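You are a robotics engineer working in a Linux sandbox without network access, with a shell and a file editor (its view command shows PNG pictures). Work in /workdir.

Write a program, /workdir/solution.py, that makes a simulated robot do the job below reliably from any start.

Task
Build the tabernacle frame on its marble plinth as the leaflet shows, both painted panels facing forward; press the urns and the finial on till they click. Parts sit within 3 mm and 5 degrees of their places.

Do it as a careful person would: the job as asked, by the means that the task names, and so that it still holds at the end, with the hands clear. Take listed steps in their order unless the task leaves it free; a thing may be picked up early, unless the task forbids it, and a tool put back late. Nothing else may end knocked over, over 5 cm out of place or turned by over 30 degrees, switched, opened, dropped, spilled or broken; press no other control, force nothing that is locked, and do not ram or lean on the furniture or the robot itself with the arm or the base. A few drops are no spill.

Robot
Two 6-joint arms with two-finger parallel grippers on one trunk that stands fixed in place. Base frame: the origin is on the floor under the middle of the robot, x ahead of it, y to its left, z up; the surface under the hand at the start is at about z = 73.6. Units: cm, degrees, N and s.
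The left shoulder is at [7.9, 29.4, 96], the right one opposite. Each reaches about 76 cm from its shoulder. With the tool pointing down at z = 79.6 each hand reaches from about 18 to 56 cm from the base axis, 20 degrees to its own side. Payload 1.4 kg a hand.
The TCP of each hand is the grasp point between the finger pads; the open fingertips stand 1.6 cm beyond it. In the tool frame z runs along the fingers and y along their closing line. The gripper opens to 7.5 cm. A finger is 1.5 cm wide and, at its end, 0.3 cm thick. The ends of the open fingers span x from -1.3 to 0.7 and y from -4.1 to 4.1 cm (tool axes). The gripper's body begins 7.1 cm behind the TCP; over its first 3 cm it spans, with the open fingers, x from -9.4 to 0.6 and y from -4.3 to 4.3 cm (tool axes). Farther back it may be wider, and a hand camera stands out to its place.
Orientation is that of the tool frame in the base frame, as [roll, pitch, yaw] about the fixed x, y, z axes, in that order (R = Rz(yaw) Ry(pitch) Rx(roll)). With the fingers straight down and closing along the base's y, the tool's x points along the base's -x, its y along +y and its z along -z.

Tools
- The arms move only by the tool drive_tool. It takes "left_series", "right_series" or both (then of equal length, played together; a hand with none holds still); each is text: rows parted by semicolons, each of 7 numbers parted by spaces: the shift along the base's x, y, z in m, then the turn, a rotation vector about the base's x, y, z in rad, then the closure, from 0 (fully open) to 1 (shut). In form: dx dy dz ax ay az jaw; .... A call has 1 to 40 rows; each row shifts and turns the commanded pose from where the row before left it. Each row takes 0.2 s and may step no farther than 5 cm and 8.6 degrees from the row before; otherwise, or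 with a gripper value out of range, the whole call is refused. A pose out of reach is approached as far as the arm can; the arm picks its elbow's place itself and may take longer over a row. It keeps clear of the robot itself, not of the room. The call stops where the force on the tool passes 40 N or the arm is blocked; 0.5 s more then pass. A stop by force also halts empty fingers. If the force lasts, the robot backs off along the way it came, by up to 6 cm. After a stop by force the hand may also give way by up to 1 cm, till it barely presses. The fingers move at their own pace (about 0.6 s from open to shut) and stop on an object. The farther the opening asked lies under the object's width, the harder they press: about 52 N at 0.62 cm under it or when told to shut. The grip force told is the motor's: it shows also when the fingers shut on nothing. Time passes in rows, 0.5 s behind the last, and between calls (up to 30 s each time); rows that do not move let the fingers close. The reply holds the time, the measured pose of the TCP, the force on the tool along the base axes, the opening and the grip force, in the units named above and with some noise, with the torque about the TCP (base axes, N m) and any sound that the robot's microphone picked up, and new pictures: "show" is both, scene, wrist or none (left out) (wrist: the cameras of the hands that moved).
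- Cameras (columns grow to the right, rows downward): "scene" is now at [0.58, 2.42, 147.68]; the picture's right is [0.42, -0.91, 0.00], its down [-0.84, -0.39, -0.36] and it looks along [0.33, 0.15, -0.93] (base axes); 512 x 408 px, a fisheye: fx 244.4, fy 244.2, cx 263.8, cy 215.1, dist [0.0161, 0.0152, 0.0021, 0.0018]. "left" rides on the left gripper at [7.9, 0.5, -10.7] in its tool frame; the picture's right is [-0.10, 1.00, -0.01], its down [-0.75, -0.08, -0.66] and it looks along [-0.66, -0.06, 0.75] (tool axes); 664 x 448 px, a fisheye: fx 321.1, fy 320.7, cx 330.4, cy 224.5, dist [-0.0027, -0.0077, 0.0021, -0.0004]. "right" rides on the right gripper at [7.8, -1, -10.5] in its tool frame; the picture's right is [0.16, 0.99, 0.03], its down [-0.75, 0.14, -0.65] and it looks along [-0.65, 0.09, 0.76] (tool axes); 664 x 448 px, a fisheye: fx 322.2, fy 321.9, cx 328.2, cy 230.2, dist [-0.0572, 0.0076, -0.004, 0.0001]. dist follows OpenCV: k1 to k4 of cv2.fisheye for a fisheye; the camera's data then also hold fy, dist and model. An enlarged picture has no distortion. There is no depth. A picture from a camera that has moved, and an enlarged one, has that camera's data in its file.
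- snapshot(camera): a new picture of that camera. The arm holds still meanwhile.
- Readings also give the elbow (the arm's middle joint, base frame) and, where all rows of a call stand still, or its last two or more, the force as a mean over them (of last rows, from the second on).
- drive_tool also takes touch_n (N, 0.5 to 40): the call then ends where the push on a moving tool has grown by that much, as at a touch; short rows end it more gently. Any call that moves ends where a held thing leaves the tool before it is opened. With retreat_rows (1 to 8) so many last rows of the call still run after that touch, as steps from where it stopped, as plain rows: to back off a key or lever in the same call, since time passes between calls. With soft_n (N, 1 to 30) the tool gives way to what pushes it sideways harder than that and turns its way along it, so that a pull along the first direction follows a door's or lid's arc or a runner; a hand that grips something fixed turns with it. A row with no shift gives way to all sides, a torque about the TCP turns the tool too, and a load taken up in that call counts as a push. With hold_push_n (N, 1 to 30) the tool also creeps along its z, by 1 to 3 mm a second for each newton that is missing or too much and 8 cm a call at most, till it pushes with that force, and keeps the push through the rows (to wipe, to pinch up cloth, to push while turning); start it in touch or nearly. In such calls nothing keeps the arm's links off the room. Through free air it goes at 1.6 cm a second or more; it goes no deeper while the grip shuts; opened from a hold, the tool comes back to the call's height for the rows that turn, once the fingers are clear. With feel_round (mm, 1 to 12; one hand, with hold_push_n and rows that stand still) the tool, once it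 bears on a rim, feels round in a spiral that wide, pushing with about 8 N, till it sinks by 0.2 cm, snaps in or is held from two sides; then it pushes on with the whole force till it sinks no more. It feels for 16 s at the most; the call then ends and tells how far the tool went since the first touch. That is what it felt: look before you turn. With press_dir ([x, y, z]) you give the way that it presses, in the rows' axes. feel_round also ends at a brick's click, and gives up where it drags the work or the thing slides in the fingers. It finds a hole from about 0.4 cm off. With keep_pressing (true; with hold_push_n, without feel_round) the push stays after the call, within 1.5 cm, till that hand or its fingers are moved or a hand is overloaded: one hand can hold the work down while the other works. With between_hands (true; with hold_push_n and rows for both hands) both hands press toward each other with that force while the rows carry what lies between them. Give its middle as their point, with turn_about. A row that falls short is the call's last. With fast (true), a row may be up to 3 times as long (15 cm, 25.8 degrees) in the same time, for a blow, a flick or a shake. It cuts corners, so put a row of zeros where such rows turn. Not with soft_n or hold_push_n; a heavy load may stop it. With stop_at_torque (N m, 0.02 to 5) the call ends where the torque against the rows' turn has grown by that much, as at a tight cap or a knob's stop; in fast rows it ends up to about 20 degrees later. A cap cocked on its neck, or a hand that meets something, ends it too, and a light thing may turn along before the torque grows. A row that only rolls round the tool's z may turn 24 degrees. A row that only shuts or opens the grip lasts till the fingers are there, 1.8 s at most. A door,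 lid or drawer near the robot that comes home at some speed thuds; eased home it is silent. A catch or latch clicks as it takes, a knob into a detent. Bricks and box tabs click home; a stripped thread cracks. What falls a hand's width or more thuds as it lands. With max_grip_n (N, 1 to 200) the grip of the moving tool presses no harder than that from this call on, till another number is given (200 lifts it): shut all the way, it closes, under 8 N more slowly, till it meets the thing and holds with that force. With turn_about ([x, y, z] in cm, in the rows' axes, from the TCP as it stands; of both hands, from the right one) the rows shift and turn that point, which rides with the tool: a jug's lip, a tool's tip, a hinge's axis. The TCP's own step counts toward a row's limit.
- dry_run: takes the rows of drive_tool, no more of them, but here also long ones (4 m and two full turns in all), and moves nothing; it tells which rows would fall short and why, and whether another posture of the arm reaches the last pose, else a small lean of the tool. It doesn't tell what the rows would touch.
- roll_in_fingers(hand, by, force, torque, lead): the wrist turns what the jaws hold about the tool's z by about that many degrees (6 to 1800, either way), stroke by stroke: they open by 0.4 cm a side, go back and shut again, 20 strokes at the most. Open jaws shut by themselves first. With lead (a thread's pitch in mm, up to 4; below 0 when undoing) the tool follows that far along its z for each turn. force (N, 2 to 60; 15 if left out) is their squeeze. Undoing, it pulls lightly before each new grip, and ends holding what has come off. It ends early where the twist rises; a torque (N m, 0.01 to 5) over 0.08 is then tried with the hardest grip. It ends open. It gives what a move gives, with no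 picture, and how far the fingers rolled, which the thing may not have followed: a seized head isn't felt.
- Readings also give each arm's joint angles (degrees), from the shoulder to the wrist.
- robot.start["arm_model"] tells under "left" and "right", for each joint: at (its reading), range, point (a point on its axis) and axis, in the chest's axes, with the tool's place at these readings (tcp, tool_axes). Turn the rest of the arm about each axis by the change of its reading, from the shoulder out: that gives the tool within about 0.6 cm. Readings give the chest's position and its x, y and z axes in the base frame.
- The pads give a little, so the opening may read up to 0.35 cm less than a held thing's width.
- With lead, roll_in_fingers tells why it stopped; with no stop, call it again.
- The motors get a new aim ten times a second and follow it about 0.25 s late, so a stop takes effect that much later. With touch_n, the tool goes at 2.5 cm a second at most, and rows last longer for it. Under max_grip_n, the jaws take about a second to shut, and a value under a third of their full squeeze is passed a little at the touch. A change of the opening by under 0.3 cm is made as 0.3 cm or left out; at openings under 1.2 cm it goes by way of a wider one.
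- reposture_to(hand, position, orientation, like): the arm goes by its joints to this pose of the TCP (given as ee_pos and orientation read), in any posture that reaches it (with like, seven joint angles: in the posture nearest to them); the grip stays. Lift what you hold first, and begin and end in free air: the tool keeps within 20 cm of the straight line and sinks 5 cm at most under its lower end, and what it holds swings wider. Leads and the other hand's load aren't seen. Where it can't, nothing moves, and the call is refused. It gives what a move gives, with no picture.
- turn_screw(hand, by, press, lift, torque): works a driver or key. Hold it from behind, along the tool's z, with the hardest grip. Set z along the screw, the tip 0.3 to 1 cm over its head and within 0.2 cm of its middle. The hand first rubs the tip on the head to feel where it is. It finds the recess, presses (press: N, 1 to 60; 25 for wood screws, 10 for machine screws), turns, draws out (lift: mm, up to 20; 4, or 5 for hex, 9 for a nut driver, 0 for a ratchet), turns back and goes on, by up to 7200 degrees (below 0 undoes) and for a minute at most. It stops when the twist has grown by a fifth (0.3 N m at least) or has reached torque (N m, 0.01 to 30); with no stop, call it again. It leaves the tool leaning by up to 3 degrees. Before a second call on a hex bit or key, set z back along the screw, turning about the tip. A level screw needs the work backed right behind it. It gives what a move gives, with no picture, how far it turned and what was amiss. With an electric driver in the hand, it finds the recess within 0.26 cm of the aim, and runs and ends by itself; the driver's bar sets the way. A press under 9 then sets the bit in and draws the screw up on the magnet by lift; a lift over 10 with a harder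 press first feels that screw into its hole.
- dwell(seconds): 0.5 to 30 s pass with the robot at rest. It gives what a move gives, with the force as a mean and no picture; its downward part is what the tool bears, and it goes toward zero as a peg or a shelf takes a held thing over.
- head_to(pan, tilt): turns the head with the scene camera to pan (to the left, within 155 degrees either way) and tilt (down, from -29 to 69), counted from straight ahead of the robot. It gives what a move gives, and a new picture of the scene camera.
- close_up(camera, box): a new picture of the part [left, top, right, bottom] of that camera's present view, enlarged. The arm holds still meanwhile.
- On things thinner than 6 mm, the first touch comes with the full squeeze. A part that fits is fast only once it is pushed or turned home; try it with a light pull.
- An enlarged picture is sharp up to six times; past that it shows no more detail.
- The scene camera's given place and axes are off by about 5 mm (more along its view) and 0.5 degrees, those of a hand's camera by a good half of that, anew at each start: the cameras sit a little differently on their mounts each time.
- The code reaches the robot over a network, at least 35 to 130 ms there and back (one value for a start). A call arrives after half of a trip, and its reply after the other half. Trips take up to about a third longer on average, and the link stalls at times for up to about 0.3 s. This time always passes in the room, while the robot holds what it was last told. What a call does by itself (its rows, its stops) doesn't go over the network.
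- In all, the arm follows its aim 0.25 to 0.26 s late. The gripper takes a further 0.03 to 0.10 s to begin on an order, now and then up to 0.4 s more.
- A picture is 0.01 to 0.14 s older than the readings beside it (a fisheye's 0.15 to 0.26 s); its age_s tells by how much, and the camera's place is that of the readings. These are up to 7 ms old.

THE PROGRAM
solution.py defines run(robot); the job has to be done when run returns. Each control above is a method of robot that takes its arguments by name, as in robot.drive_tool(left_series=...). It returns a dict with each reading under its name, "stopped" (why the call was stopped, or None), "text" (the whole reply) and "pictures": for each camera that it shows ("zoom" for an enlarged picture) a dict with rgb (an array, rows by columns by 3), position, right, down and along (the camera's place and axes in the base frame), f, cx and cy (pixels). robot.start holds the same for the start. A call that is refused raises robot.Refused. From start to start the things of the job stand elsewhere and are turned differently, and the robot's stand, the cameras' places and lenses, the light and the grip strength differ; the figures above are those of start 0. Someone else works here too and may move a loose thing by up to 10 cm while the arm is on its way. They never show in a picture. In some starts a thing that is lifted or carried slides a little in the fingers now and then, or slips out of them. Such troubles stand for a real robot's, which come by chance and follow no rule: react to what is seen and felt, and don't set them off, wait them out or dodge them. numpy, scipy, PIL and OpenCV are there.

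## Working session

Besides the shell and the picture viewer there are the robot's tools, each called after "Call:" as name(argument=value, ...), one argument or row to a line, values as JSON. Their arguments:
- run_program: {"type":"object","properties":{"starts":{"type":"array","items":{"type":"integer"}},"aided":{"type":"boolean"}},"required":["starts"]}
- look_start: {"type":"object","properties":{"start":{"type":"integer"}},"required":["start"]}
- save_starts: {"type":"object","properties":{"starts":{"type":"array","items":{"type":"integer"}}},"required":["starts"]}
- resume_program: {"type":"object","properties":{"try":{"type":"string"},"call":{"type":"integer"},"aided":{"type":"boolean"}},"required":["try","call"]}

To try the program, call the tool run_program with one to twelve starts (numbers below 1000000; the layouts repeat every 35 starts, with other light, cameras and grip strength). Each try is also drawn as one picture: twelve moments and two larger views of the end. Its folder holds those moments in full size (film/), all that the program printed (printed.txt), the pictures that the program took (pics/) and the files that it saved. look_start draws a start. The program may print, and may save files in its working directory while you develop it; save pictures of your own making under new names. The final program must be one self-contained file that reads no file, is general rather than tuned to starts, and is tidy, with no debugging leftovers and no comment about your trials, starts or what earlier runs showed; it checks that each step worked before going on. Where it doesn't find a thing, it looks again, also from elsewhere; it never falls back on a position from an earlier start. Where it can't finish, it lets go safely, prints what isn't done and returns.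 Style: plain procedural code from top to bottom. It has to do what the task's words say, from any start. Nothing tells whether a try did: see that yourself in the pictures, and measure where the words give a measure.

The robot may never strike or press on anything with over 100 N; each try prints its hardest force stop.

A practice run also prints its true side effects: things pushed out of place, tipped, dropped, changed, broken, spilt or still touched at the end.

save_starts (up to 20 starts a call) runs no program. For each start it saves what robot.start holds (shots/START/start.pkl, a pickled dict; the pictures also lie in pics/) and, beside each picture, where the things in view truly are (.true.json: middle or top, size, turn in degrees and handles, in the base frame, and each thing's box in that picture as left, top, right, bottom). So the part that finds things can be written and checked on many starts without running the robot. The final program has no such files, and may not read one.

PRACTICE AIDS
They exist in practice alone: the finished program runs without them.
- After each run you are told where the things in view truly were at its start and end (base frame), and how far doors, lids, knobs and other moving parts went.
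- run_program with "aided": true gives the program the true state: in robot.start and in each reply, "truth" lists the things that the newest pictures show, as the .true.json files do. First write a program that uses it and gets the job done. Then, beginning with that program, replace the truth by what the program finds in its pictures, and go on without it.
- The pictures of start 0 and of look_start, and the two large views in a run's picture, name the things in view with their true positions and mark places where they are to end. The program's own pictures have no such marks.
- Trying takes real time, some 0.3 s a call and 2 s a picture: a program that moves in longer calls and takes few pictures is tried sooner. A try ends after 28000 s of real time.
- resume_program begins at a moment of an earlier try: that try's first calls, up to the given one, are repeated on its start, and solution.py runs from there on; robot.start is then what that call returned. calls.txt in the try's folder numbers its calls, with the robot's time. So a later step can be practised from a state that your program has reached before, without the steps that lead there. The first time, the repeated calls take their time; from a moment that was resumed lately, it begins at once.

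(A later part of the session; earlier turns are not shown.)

Call:
run_program(
  starts=[93,58,85,120,61,62,125,45],
)

```text
start 93: the program ran to its end; ended at 521 s after 258 calls; force stops 0; side effects: none; picture: runs/043_start93/film.png
truly, at the start (base frame, cm): marble plinth middle [54.4, 8.0, 76.2], turned -89.0 degrees; blue pedestal middle [50.8, -39.3, 77.1], turned 105.0 degrees; column base middle [43.6, -39.8, 75.9], turned 180.0 degrees; red column middle [58.5, -18.7, 80.3], turned -100.0 degrees; column capital middle [70.2, -34.9, 75.5], turned -133.0 degrees; column base middle [46.1, -1.2, 75.9], turned 169.0 degrees; red column middle [59.7, -26.0, 80.3], turned -95.0 degrees; column capital middle [39.6, 1.6, 75.5], turned 146.0 degrees; blue apron panel middle [66.0, 8.6, 76.4], turned 95.0 degrees; gilt sill middle [57.4, 34.9, 75.3], turned 80.0 degrees; landscape panel middle [69.4, -22.5, 80.9], turned -49.0 degrees; blue frieze middle [47.5, 33.2, 76.6], turned -106.0 degrees; gilt cornice middle [39.5, 34.1, 75.6], turned 85.0 degrees; gilt pediment middle [43.4, 13.4, 76.8], turned 153.0 degrees; gilt urn middle [66.2, -1.9, 75.8], turned -139.0 degrees; gilt urn middle [47.2, -11.1, 75.8], turned -8.0 degrees
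truly, at the end (base frame, cm): marble plinth middle [54.4, 8.0, 76.2], turned -89.0 degrees; blue pedestal middle [50.8, -39.3, 77.1], turned 105.0 degrees; column base middle [43.6, -39.7, 75.9], turned 180.0 degrees; red column middle [58.5, -18.7, 80.3], turned -100.0 degrees; column capital middle [70.2, -34.9, 75.5], turned -133.0 degrees; blue pedestal middle [79.0, -25.8, 77.1], turned -2.0 degrees; column base middle [46.1, -1.2, 75.9], turned 169.0 degrees; red column middle [59.7, -26.0, 80.3], turned -95.0 degrees; column capital middle [39.6, 1.6, 75.5], turned 146.0 degrees; blue apron panel middle [66.0, 8.9, 77.0], turned 94.0 degrees; gilt sill middle [57.4, 34.9, 75.3], turned 80.0 degrees; landscape panel middle [69.4, -22.5, 80.9], turned -49.0 degrees; blue frieze middle [47.5, 33.2, 76.6], turned -106.0 degrees; gilt cornice middle [39.5, 34.1, 75.6], turned 85.0 degrees; gilt pediment middle [43.4, 13.4, 76.8], turned 153.0 degrees; gilt urn middle [61.4, -33.8, 75.8], turned -107.0 degrees

start 58: the program ran to its end; ended at 836 s after 478 calls; force stops 0; side effects: none; picture: runs/043_start58/film.png
truly, at the start (base frame, cm): marble plinth middle [54.4, 8.0, 76.2], turned -89.0 degrees; blue pedestal middle [50.8, -39.3, 77.1], turned 105.0 degrees; column base middle [43.6, -39.8, 75.9], turned 180.0 degrees; red column middle [58.5, -18.7, 80.3], turned -100.0 degrees; column capital middle [70.2, -34.9, 75.5], turned -133.0 degrees; column base middle [46.1, -1.2, 75.9], turned 169.0 degrees; red column middle [59.7, -26.0, 80.3], turned -95.0 degrees; column capital middle [39.6, 1.6, 75.5], turned 146.0 degrees; blue apron panel middle [66.0, 8.6, 76.4], turned 95.0 degrees; gilt sill middle [57.4,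 34.9, 75.3], turned 80.0 degrees; landscape panel middle [69.4, -22.5, 80.9], turned -49.0 degrees; blue frieze middle [47.5, 33.2, 76.6], turned -106.0 degrees; gilt cornice middle [39.5, 34.1, 75.6], turned 85.0 degrees; gilt pediment middle [43.4, 13.4, 76.8], turned 153.0 degrees; gilt urn middle [66.2, -1.9, 75.8], turned -139.0 degrees; gilt urn middle [47.2, -11.1, 75.8], turned -8.0 degrees
truly, at the end (base frame, cm): marble plinth middle [54.4, 8.0, 76.2], turned -89.0 degrees; blue pedestal middle [54.3, 15.1, 79.0], turned -179.0 degrees; column base middle [43.6, -39.8, 75.9], turned 180.0 degrees; red column middle [58.5, -18.7, 80.3], turned -100.0 degrees; column capital middle [70.2, -34.9, 75.5], turned -133.0 degrees; blue pedestal middle [82.0, -29.1, 77.1], turned -32.0 degrees; column base middle [46.1, -1.2, 75.9], turned 169.0 degrees; red column middle [59.7, -26.0, 80.3], turned -95.0 degrees; column capital middle [39.6, 1.6, 75.5], turned 146.0 degrees; blue apron panel middle [54.4, 7.9, 77.7], turned -89.0 degrees; gilt sill middle [57.4, 34.9, 75.3], turned 80.0 degrees; landscape panel middle [56.2, -36.5, 80.9], turned 1.0 degrees; blue frieze middle [47.5, 33.2, 76.6], turned -106.0 degrees; gilt cornice middle [39.5, 34.1, 75.6], turned 85.0 degrees; gilt pediment middle [43.4, 13.4, 76.8], turned 153.0 degrees; gilt urn middle [47.5, -31.4, 75.8], turned -107.0 degrees

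start 85: the program ran to its end; ended at 424 s after 196 calls; force stops 0; side effects: none; picture: runs/043_start85/film.png
truly, at the start (base frame, cm): marble plinth middle [43.2, 15.2, 76.3], turned -31.0 degrees; blue pedestal middle [39.8, -12.2, 77.1], turned -176.0 degrees; column base middle [60.6, -3.2, 75.9], turned -53.0 degrees; red column middle [56.3, -14.4, 80.3], turned 113.0 degrees; column capital middle [62.2, -31.2, 75.5], turned -178.0 degrees; blue pedestal middle [48.6, 1.9, 77.1], turned -66.0 degrees; column base middle [41.3, -0.7, 75.9], turned -46.0 degrees; red column middle [54.3, -23.1, 80.3], turned 119.0 degrees; column capital middle [34.8, -34.0, 75.5], turned 138.0 degrees; blue apron panel middle [63.3, 9.6, 76.4], turned 90.0 degrees; gilt sill middle [58.6, 34.8, 75.3], turned 108.0 degrees; landscape panel middle [63.0, -22.6, 80.9], turned 156.0 degrees; blue frieze middle [49.2, 34.7, 76.7], turned 100.0 degrees; gilt cornice middle [38.4, 46.9, 75.6], turned -73.0 degrees; gilt pediment middle [70.6, 38.1, 76.9], turned -151.0 degrees; gilt urn middle [35.8, -17.2, 75.9], turned -13.0 degrees
truly, at the end (base frame, cm): marble plinth middle [43.2, 15.2, 76.3], turned -31.0 degrees; blue pedestal middle [39.8, -12.2, 77.1], turned -176.0 degrees; column base middle [60.6, -3.2, 75.9], turned -53.0 degrees; red column middle [56.3, -14.4, 80.3], turned 113.0 degrees; column capital middle [62.2, -31.2, 75.5], turned -178.0 degrees; blue pedestal middle [48.6, 1.9, 77.1], turned -66.0 degrees; column base middle [41.3, -0.7, 75.9], turned -46.0 degrees; red column middle [54.3, -23.1, 80.3], turned 119.0 degrees; column capital middle [34.8, -34.0, 75.5], turned 138.0 degrees; blue apron panel middle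 [65.2, 8.8, 75.8], turned 90.0 degrees; gilt sill middle [58.6, 34.8, 75.3], turned 108.0 degrees; landscape panel middle [63.0, -22.6, 80.9], turned 156.0 degrees; blue frieze middle [49.2, 34.7, 76.7], turned 100.0 degrees; gilt cornice middle [38.4, 46.9, 75.6], turned -73.0 degrees; gilt pediment middle [70.6, 38.1, 76.9], turned -151.0 degrees; gilt urn middle [35.8, -17.2, 75.9], turned -13.0 degrees

start 120: the program ran to its end; ended at 1686 s after 817 calls; force stops 0; side effects: none; picture: runs/043_start120/film.png
truly, at the start (base frame, cm): marble plinth middle [43.2, 15.2, 76.3], turned -31.0 degrees; blue pedestal middle [39.8, -12.2, 77.1], turned -176.0 degrees; column base middle [60.6, -3.2, 75.9], turned -53.0 degrees; red column middle [56.3, -14.4, 80.3], turned 113.0 degrees; column capital middle [62.2, -31.2, 75.5], turned -178.0 degrees; blue pedestal middle [48.6, 1.9, 77.1], turned -66.0 degrees; column base middle [41.3, -0.7, 75.9], turned -46.0 degrees; red column middle [54.3, -23.1, 80.3], turned 119.0 degrees; column capital middle [34.8, -34.0, 75.5], turned 138.0 degrees; blue apron panel middle [63.3, 9.6, 76.4], turned 90.0 degrees; gilt sill middle [58.6, 34.8, 75.3], turned 108.0 degrees; landscape panel middle [63.0, -22.6, 80.9], turned 156.0 degrees; blue frieze middle [49.2, 34.7, 76.7], turned 100.0 degrees; gilt cornice middle [38.4, 46.9, 75.6], turned -73.0 degrees; gilt pediment middle [70.6, 38.1, 76.9], turned -151.0 degrees; gilt urn middle [35.8, -17.2, 75.9], turned -13.0 degrees
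truly, at the end (base frame, cm): marble plinth middle [43.1, 15.2, 76.3], turned -31.0 degrees; column base middle [49.3, 11.5, 81.8], turned -31.0 degrees; red column middle [37.1, 18.9, 86.2], turned 150.0 degrees; column capital middle [37.1, 18.9, 90.1], turned -130.0 degrees; column base middle [45.5, -1.3, 75.8], turned 163.0 degrees; red column middle [49.3, 11.5, 87.7], turned 148.0 degrees; column capital middle [34.8, -34.0, 75.5], turned 138.0 degrees; gilt sill middle [43.2, 15.1, 80.0], turned 149.0 degrees; landscape panel middle [43.2, 15.1, 86.1], turned -32.0 degrees; blue frieze middle [49.1, 34.7, 76.7], turned 100.0 degrees; gilt cornice middle [38.4, 46.9, 75.6], turned -73.0 degrees; gilt pediment middle [70.6, 38.1, 76.9], turned -151.0 degrees; gilt urn middle [35.8, -17.0, 75.8], turned 60.0 degrees; gilt urn middle [45.2, -13.5, 75.8], turned 84.0 degrees; red finial middle [72.8, -19.8, 75.7], turned 54.0 degrees

start 61: the program ran to its end; ended at 1452 s after 731 calls; force stops 0; side effects: none; picture: runs/043_start61/film.png
truly, at the start (base frame, cm): marble plinth middle [46.1, 19.2, 76.8], turned -83.0 degrees; blue pedestal middle [38.9, 6.8, 77.6], turned -46.0 degrees; column base middle [26.5, -22.1, 76.4], turned -160.0 degrees; red column middle [47.5, -4.3, 80.8], turned 104.0 degrees; column capital middle [36.6, 18.4, 76.0], turned 173.0 degrees; blue pedestal middle [42.6, 3.0, 77.6], turned 46.0 degrees; red column middle [46.6, -10.5, 80.8], turned 39.0 degrees; column capital middle [41.1, -22.0, 76.0], turned 167.0 degrees; blue apron panel middle [57.8, 19.2, 76.9], turned 85.0 degrees; gilt sill middle [55.3, 45.7, 75.8], turned -96.0 degrees; landscape panel middle [55.5, -11.9, 81.4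], turned 85.0 degrees; blue frieze middle [44.4, 46.1, 77.2], turned 82.0 degrees; gilt cornice middle [38.4, 51.9, 76.1], turned 87.0 degrees; gilt pediment middle [61.8, 47.8, 77.4], turned -110.0 degrees; gilt urn middle [51.5, -9.6, 76.4], turned 137.0 degrees; gilt urn middle [50.4, 6.1, 76.4], turned 103.0 degrees
truly, at the end (base frame, cm): marble plinth middle [46.1, 19.2, 76.8], turned -83.0 degrees; red column middle [45.3, 26.2, 88.1], turned 173.0 degrees; column capital middle [45.3, 26.1, 92.0], turned -172.0 degrees; red column middle [47.0, 12.1, 88.1], turned 54.0 degrees; gilt sill middle [46.1, 19.1, 80.5], turned 96.0 degrees; landscape panel middle [46.1, 19.2, 86.5], turned -84.0 degrees; blue frieze middle [46.2, 19.1, 94.7], turned -83.0 degrees; gilt cornice middle [46.2, 19.1, 95.7], turned -83.0 degrees; gilt pediment middle [46.2, 19.0, 97.9], turned 97.0 degrees; gilt urn middle [47.1, 11.3, 97.5], turned -134.0 degrees; gilt urn middle [45.3, 26.9, 97.5], turned 66.0 degrees; red finial middle [46.2, 19.0, 100.6], turned 167.0 degrees

start 62: the program ran to its end; ended at 1178 s after 539 calls; force stops 0; side effects: none; picture: runs/043_start62/film.png
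truly, at the start (base frame, cm): marble plinth middle [46.9, 13.5, 76.5], turned -71.0 degrees; blue pedestal middle [34.5, 4.3, 77.3], turned 2.0 degrees; column base middle [30.0, 3.4, 75.7], turned -58.0 degrees; red column middle [54.2, -10.2, 80.5], turned 149.0 degrees; column capital middle [38.4, 27.6, 75.7], turned -35.0 degrees; column base middle [31.7, -21.7, 75.8], turned -175.0 degrees; red column middle [52.4, -16.7, 80.5], turned 172.0 degrees; column capital middle [57.1, -29.6, 75.7], turned 152.0 degrees; blue apron panel middle [58.9, 15.0, 76.6], turned 93.0 degrees; gilt sill middle [30.7, 38.3, 75.5], turned 91.0 degrees; landscape panel middle [61.2, -16.1, 81.1], turned -86.0 degrees; blue frieze middle [41.9, 41.1, 76.9], turned 92.0 degrees; gilt cornice middle [51.0, 39.0, 75.8], turned -95.0 degrees; gilt pediment middle [61.6, 49.0, 77.1], turned 92.0 degrees; gilt urn middle [38.4, -25.1, 76.0], turned -19.0 degrees; gilt urn middle [68.3, -15.6, 76.0], turned -91.0 degrees
truly, at the end (base frame, cm): marble plinth middle [46.9, 13.5, 76.5], turned -71.0 degrees; blue pedestal middle [44.6, 20.1, 79.2], turned -71.0 degrees; column base middle [49.2, 6.7, 82.0], turned 174.0 degrees; red column middle [44.6, 20.1, 87.8], turned 175.0 degrees; column capital middle [38.4, 27.6, 75.7], turned -35.0 degrees; column base middle [44.6, 20.1, 82.0], turned 43.0 degrees; red column middle [49.2, 6.7, 87.8], turned -169.0 degrees; column capital middle [57.1, -29.6, 75.7], turned 152.0 degrees; gilt sill middle [46.9, 13.4, 80.2], turned -71.0 degrees; landscape panel middle [61.0, -16.6, 82.0], turned -83.0 degrees; blue frieze middle [41.9, 41.1, 76.9], turned 92.0 degrees; gilt cornice middle [51.0, 39.0, 75.8], turned -95.0 degrees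; gilt pediment middle [61.6, 49.0, 77.1], turned 92.0 degrees; gilt urn middle [38.4, -25.1, 76.0], turned -19.0 degrees; gilt urn middle [68.3, -15.6, 76.0], turned -91.0 degrees; red finial middle [34.5, -12.5, 75.9], turned -126.0 degrees

start 125: the program ran to its end; ended at 1507 s after 772 calls; force stops 0; side effects: none; picture: runs/043_start125/film.png
truly, at the start (base frame, cm): marble plinth middle [45.4, 15.0, 75.6], turned -2.0 degrees; blue pedestal middle [55.6, -33.3, 76.5], turned 71.0 degrees; column base middle [32.5, 1.7, 75.0], turned -11.0 degrees; red column middle [52.3, -13.5, 79.6], turned -124.0 degrees; blue pedestal middle [44.5, -33.0, 76.5], turned 21.0 degrees; column base middle [32.7, -35.0, 75.3], turned 15.0 degrees; red column middle [52.1, -19.7, 79.6], turned 139.0 degrees; column capital middle [37.4, -11.7, 74.9], turned 93.0 degrees; blue apron panel middle [61.7, 10.4, 75.8], turned 87.0 degrees; gilt sill middle [36.9, 41.1, 74.7], turned -104.0 degrees; landscape panel middle [61.8, -20.2, 80.2], turned -144.0 degrees; blue frieze middle [50.8, 36.4, 76.0], turned 81.0 degrees; gilt cornice middle [59.8, 42.7, 75.0], turned -89.0 degrees; gilt pediment middle [71.1, 37.0, 76.2], turned -6.0 degrees; gilt urn middle [28.4, -21.4, 74.4], turned 158.0 degrees; gilt urn middle [57.9, -9.1, 75.2], turned -24.0 degrees
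truly, at the end (base frame, cm): marble plinth middle [45.4, 15.0, 75.6], turned -2.0 degrees; red column middle [38.5, 15.3, 86.9], turned 126.0 degrees; gilt sill middle [45.4, 15.0, 79.4], turned 177.0 degrees; landscape panel middle [45.5, 15.0, 85.3], turned -3.0 degrees; gilt cornice middle [45.6, 14.9, 94.4], turned 177.0 degrees; gilt pediment middle [45.6, 14.9, 96.6], turned -3.0 degrees; gilt urn middle [53.3, 14.6, 96.1], turned 129.0 degrees; gilt urn middle [37.8, 15.3, 96.1], turned -154.0 degrees; red finial middle [45.6, 14.9, 99.3], turned 119.0 degrees

start 45: the program ran to its end; ended at 1634 s after 814 calls; force stops 0; side effects: none; picture: runs/043_start45/film.png
truly, at the start (base frame, cm): marble plinth middle [47.0, 19.6, 77.1], turned -103.0 degrees; blue pedestal middle [38.2, 18.9, 78.0], turned 9.0 degrees; column base middle [53.2, -28.0, 76.8], turned 39.0 degrees; red column middle [45.9, -10.8, 81.3], turned 46.0 degrees; column capital middle [53.2, -21.6, 76.3], turned 57.0 degrees; blue pedestal middle [35.3, -2.5, 78.0], turned -113.0 degrees; column base middle [62.7, -14.1, 76.8], turned -120.0 degrees; red column middle [45.7, -15.7, 81.3], turned -58.0 degrees; column capital middle [51.3, -0.9, 76.3], turned -10.0 degrees; blue apron panel middle [56.8, 17.3, 77.3], turned 87.0 degrees; gilt sill middle [31.0, 23.7, 76.1], turned 91.0 degrees; landscape panel middle [56.7, -15.6, 81.9], turned 152.0 degrees; blue frieze middle [38.8, 55.3, 77.6], turned -73.0 degrees; gilt cornice middle [52.0, 51.6, 76.4], turned 108.0 degrees; gilt pediment middle [63.7, 50.9, 77.7], turned 23.0 degrees; gilt urn middle [34.6, 9.8, 76.7], turned -136.0 degrees
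truly, at the end (base frame, cm): marble plinth middle [47.0, 19.6, 77.1], turned -103.0 degrees; red column middle [48.7, 26.7, 88.8], turned 116.0 degrees; column base middle [45.4, 12.4, 82.8], turned -69.0 degrees; red column middle [45.4, 12.4, 88.8], turned -30.0 degrees; gilt sill middle [47.1, 19.5, 81.0], turned -103.0 degrees; landscape panel middle [47.1, 19.6, 87.2], turned -103.0 degrees; blue frieze middle [47.1, 19.5, 95.6], turned -103.0 degrees; gilt cornice middle [47.2, 19.5, 96.6], turned 77.0 degrees; gilt pediment middle [47.2, 19.4, 98.9], turned -103.0 degrees; gilt urn middle [48.9, 27.4, 98.5], turned -148.0 degrees; gilt urn middle [45.3, 11.7, 98.5], turned -103.0 degrees; red finial middle [47.2, 19.4, 101.7], turned -178.0 degrees
```

```bash
cd /workdir/tools; python sum.py 043 | grep -v "Not done" | sed 's/the left arm was stopped in row//; s/; the commanded pose[^]]*//; s/{[0-9]* miss }//g' | cut -c1-260 | awk '/^043/{n=0} n++<9 || /END/'; python slants2.py 043
```

```text
043_start120:  +apron/l
   [57 Setback:  15 (left hand): the held thing left the tool]  +apron/l
   [87 Setback: the left hand is held up]
   [92 Setback: the left hand is held up]
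   [97 Setback: the left hand is held up]
   [105 Setback: the left hand is held up]  +apron/l apron/l pedes/l pedes/l~ sill/l
   [256 Setback:  6 (left hand): the held thing left the tool]  sill/l base/l base/r <360 thud> colum/r colum/r +lands/r(436 m0.98 s0.4) lands/l capit/r
   [505 Setback: the capital does not sit on its seat] {514 miss capital} {516 miss capital} {518 miss capital} {521 miss capital} {523 miss capital} {526 miss capital} {528 miss capital} +base/l(540 m0.54 s0.1)(543 m0.78 s0.3) +base/l base/lp
   [577 Setback: the fingers missed the base] {592 miss capital} {594 miss capital}  base/lp {598 miss capital}
  END 817 1646s open [('base', -7.5, 6.2, 0.8), ('capital', -7.5, 17, 2.5), ('capital', 7.5, 17, 2.5), ('
043_start125: {12 miss capital} {50 miss capital}  +apron/l
   [70 Setback: the left hand is held up](76 m0.47 s0.5)(80 m0.17 s0.0)
   [86 Setback: the apron did not stay where it was put]  apron/l pedes/r  pedes/r pedes/rp~~ sill/l base/r base/l(279 m0.80 s0.3) colum/r colum/l +lands/r lands/l capit/l +capit/r capit/l friez/l corni/lp pedim/l** +finia/r finia/l <655 snap> P15 urn/l** <711
   [772 The frame is built.] 
  END 772 1984s open []
043_start45:  apron/l~ pedes/l~ pedes/l~ sill/l +base/r base/l base/rp
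   [224 Setback: the fingers missed the base]  +base/r base/lp
   [274 Setback: the fingers missed the base]  +base/r base/lp
   [319 Setback: the fingers missed the base]  base/l colum/l colum/l lands/r~ capit/l capit/r friez/l corni/lp pedim/lp +finia/r finia/l <694 snap> P18 +urn/l urn/l <755 snap> P12 urn/r~ <799 snap> P12 
   [814 The frame is built.] 
  END 814 2052s open []
043_start58: {12 miss pedestal} {51 miss pedestal}  +urn/r +apron/l
   [92 Setback: the left hand is held up]  +apron/l {107 miss apron}
   [107 Setback: a part is not where it was] 
   [119 Setback: the painted side of the apron is not clear] 
   [131 Setback: the painted side of the apron is not clear]  +apron/l {146 miss apron}
   [146 Setback: a part is not where it was]  +apron/l {161 miss apron}
   [161 Setback: a part is not where it was]  +apron/l
   [188 Setback: the left hand is held up]
   [196 Setback: the left hand is held up] 
  END 478  900s open [('pedestal', 7.5, 2, 1.2), ('sill', 0, 5, 2), ('base', -7.5, 6.2, 0.8), ('base', 7.
043_start61: {12 miss base} {48 miss base}  apron/l(65 m0.94 s0.3)(69 m1.00 s0.3) pedes/l pedes/l~ sill/l base/l base/rp
   [222 Setback: the grip on the base no longer suits its seat]  base/l colum/l colum/l +lands/r lands/l capit/l~ capit/l friez/l corni/l pedim/l finia/l <603 snap> P15 +urn/r urn/l <668 snap> P12 urn/r <716 snap> P18 
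   [731 The frame is built.] 
  END 731 1883s open []
043_start62: {12 miss urn} {49 miss urn}  +apron/l apron/l pedes/l pedes/rp sill/l base/l base/l colum/l colum/r lands/l
   [345 Setback: the left hand is held up] {355 miss landscape, urn} {357 miss landscape, urn} 
   [363 Setback: the painted side of the landscape is not clear] {373 miss landscape, urn} {375 miss landscape, urn} 
   [381 Setback: the painted side of the landscape is not clear] {391 miss landscape, urn} {393 miss urn} 
   [398 Setback: the painted side of the landscape is not clear] {408 miss landscape, urn} {410 miss landscape, urn} {413 miss landscape, urn} {416 miss landscape, urn} {419 miss landscape, urn} {422 miss landscape, urn} {425 miss landscape, urn}
   [425 Setback: the landscape is not in sight] {435 miss landscape, urn} 
   [440 Setback: the painted side of the landscape is not clear] {450 miss landscape, urn} {452 miss landscape, urn} 
   [458 Setback: the painted side of the landscape is not clear] {468 miss landscape, urn} {470 miss landscape, urn} {473 miss landscape, urn} {476 miss landscape, urn} {478 miss landscape, urn} {481 miss landscape, urn} {484 miss landscape, urn}
   [484 Setback: the landscape is not in sight] {494 miss landscape, urn} {496 miss landscape, urn} 
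  END 539 1088s open [('landscape', 0, 5.4, 0.8), ('capital', -7.5, 17, 2.5), ('capital', 7.5, 17, 2.5),
043_start85:  +apron/l
   [54 Setback:  32 (left hand): the held thing left the tool]
   [56 Setback:  5 (left hand): the held thing left the tool]  +apron/l 
   [78 Setback: the painted side of the apron is not clear]  +apron/r  +apron/l  +apron/l {104 miss apron}
   [104 Setback: a part is not where it was]  +apron/l
   [130 Setback:  4 (left hand): the held thing left the tool] 
   [147 Setback: the painted side of the apron is not clear] 
   [159 Setback: the painted side of the apron is not clear] 
   [171 Setback: the painted side of the apron is not clear] 
  END 196  396s open [('apron', 0, 1.4, 0.6), ('pedestal', -7.5, 2, 1.2), ('pedestal', 7.5, 2, 1.2), ('si
043_start93: {12 miss pedestal} {49 miss pedestal}  +urn/r +apron/l
   [91 Setback:  34 (left hand): the held thing left the tool]  +apron/l
   [119 Setback:  6 (left hand): the held thing left the tool]  +apron/l {139 miss apron}
   [139 Setback: a part is not where it was] 
   [151 Setback: no hand can bring the apron to its seat]  +apron/l <171 None ['left hand out of reach, approached as far as the ar>
   [184 Setback: the left hand is held up]
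   [188 Setback:  5 (left hand): the held thing left the tool]  +apron/l {207 miss apron}
   [207 Setback: a part is not where it was] 
   [219 Setback: the painted side of the apron is not clear] 
  END 258  504s open [('apron', 0, 1.4, 0.6), ('pedestal', -7.5, 2, 1.2), ('pedestal', 7.5, 2, 1.2), ('si
43_start120 apro R l 3 y 9 own 0 s41 [3.1 2.4] [5.1 3.3] mid 0.03 open 1.09/0.82 0.5 the
43_start120 apro R l 7 y 9 own 0 s41 [-0.8  2.2] [2.  3.3] mid -0.06 open 1.31/0.81 0.7 m0.77
43_start125 apro R l 7 y 9 own 0 s51 [-0.9  2.7] [2.1 3.3] mid 0.06 open 1.27/0.84 1.2 the
043_start58 apro R l 3 y 9 own 0 s41 [3.3 2.5] [5.1 3.2] mid 0.25 open 1.07/0.88 0.5 the
043_start58 apro R l11 y 9 own 0 s42 [3.8 1.9] [5.  3.3] mid 0.19 open 1.19/1.08 1.7 the
043_start58 apro R l 7 y 9 own 0 s51 [3.3 2.6] [5.1 3.3] mid 0.10 open 1.12/0.7 2.4 m0.94
043_start61 apro R l 4 y 5 own -0 s11 [-0.7  2.4] [1.5 3.3] mid 0.02 open 0.96/0.68 2.4 m0.94
043_start62 land R l 1 y 9 own -0 s71 [-5.  12.1] [-2.9 11.7] mid -0.15 open 1.25/1.22 1.4 the
043_start85 apro R l 7 y 9 own -0 s31 [3.  2.3] [5.  3.3] mid 0.16 open 1.19/1.04 1.5 in
043_start93 apro R l 7 y 9 own 0 s42 [3.3 2.6] [5.1 3.3] mid 0.13 open 1.10/0.86 0.5 in
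043_start93 apro R l 7 y13 own 0 s41 [3.1 2.4] [5.1 3.2] mid 0.01 open 1.32/0.96 1.7 m0.91
```

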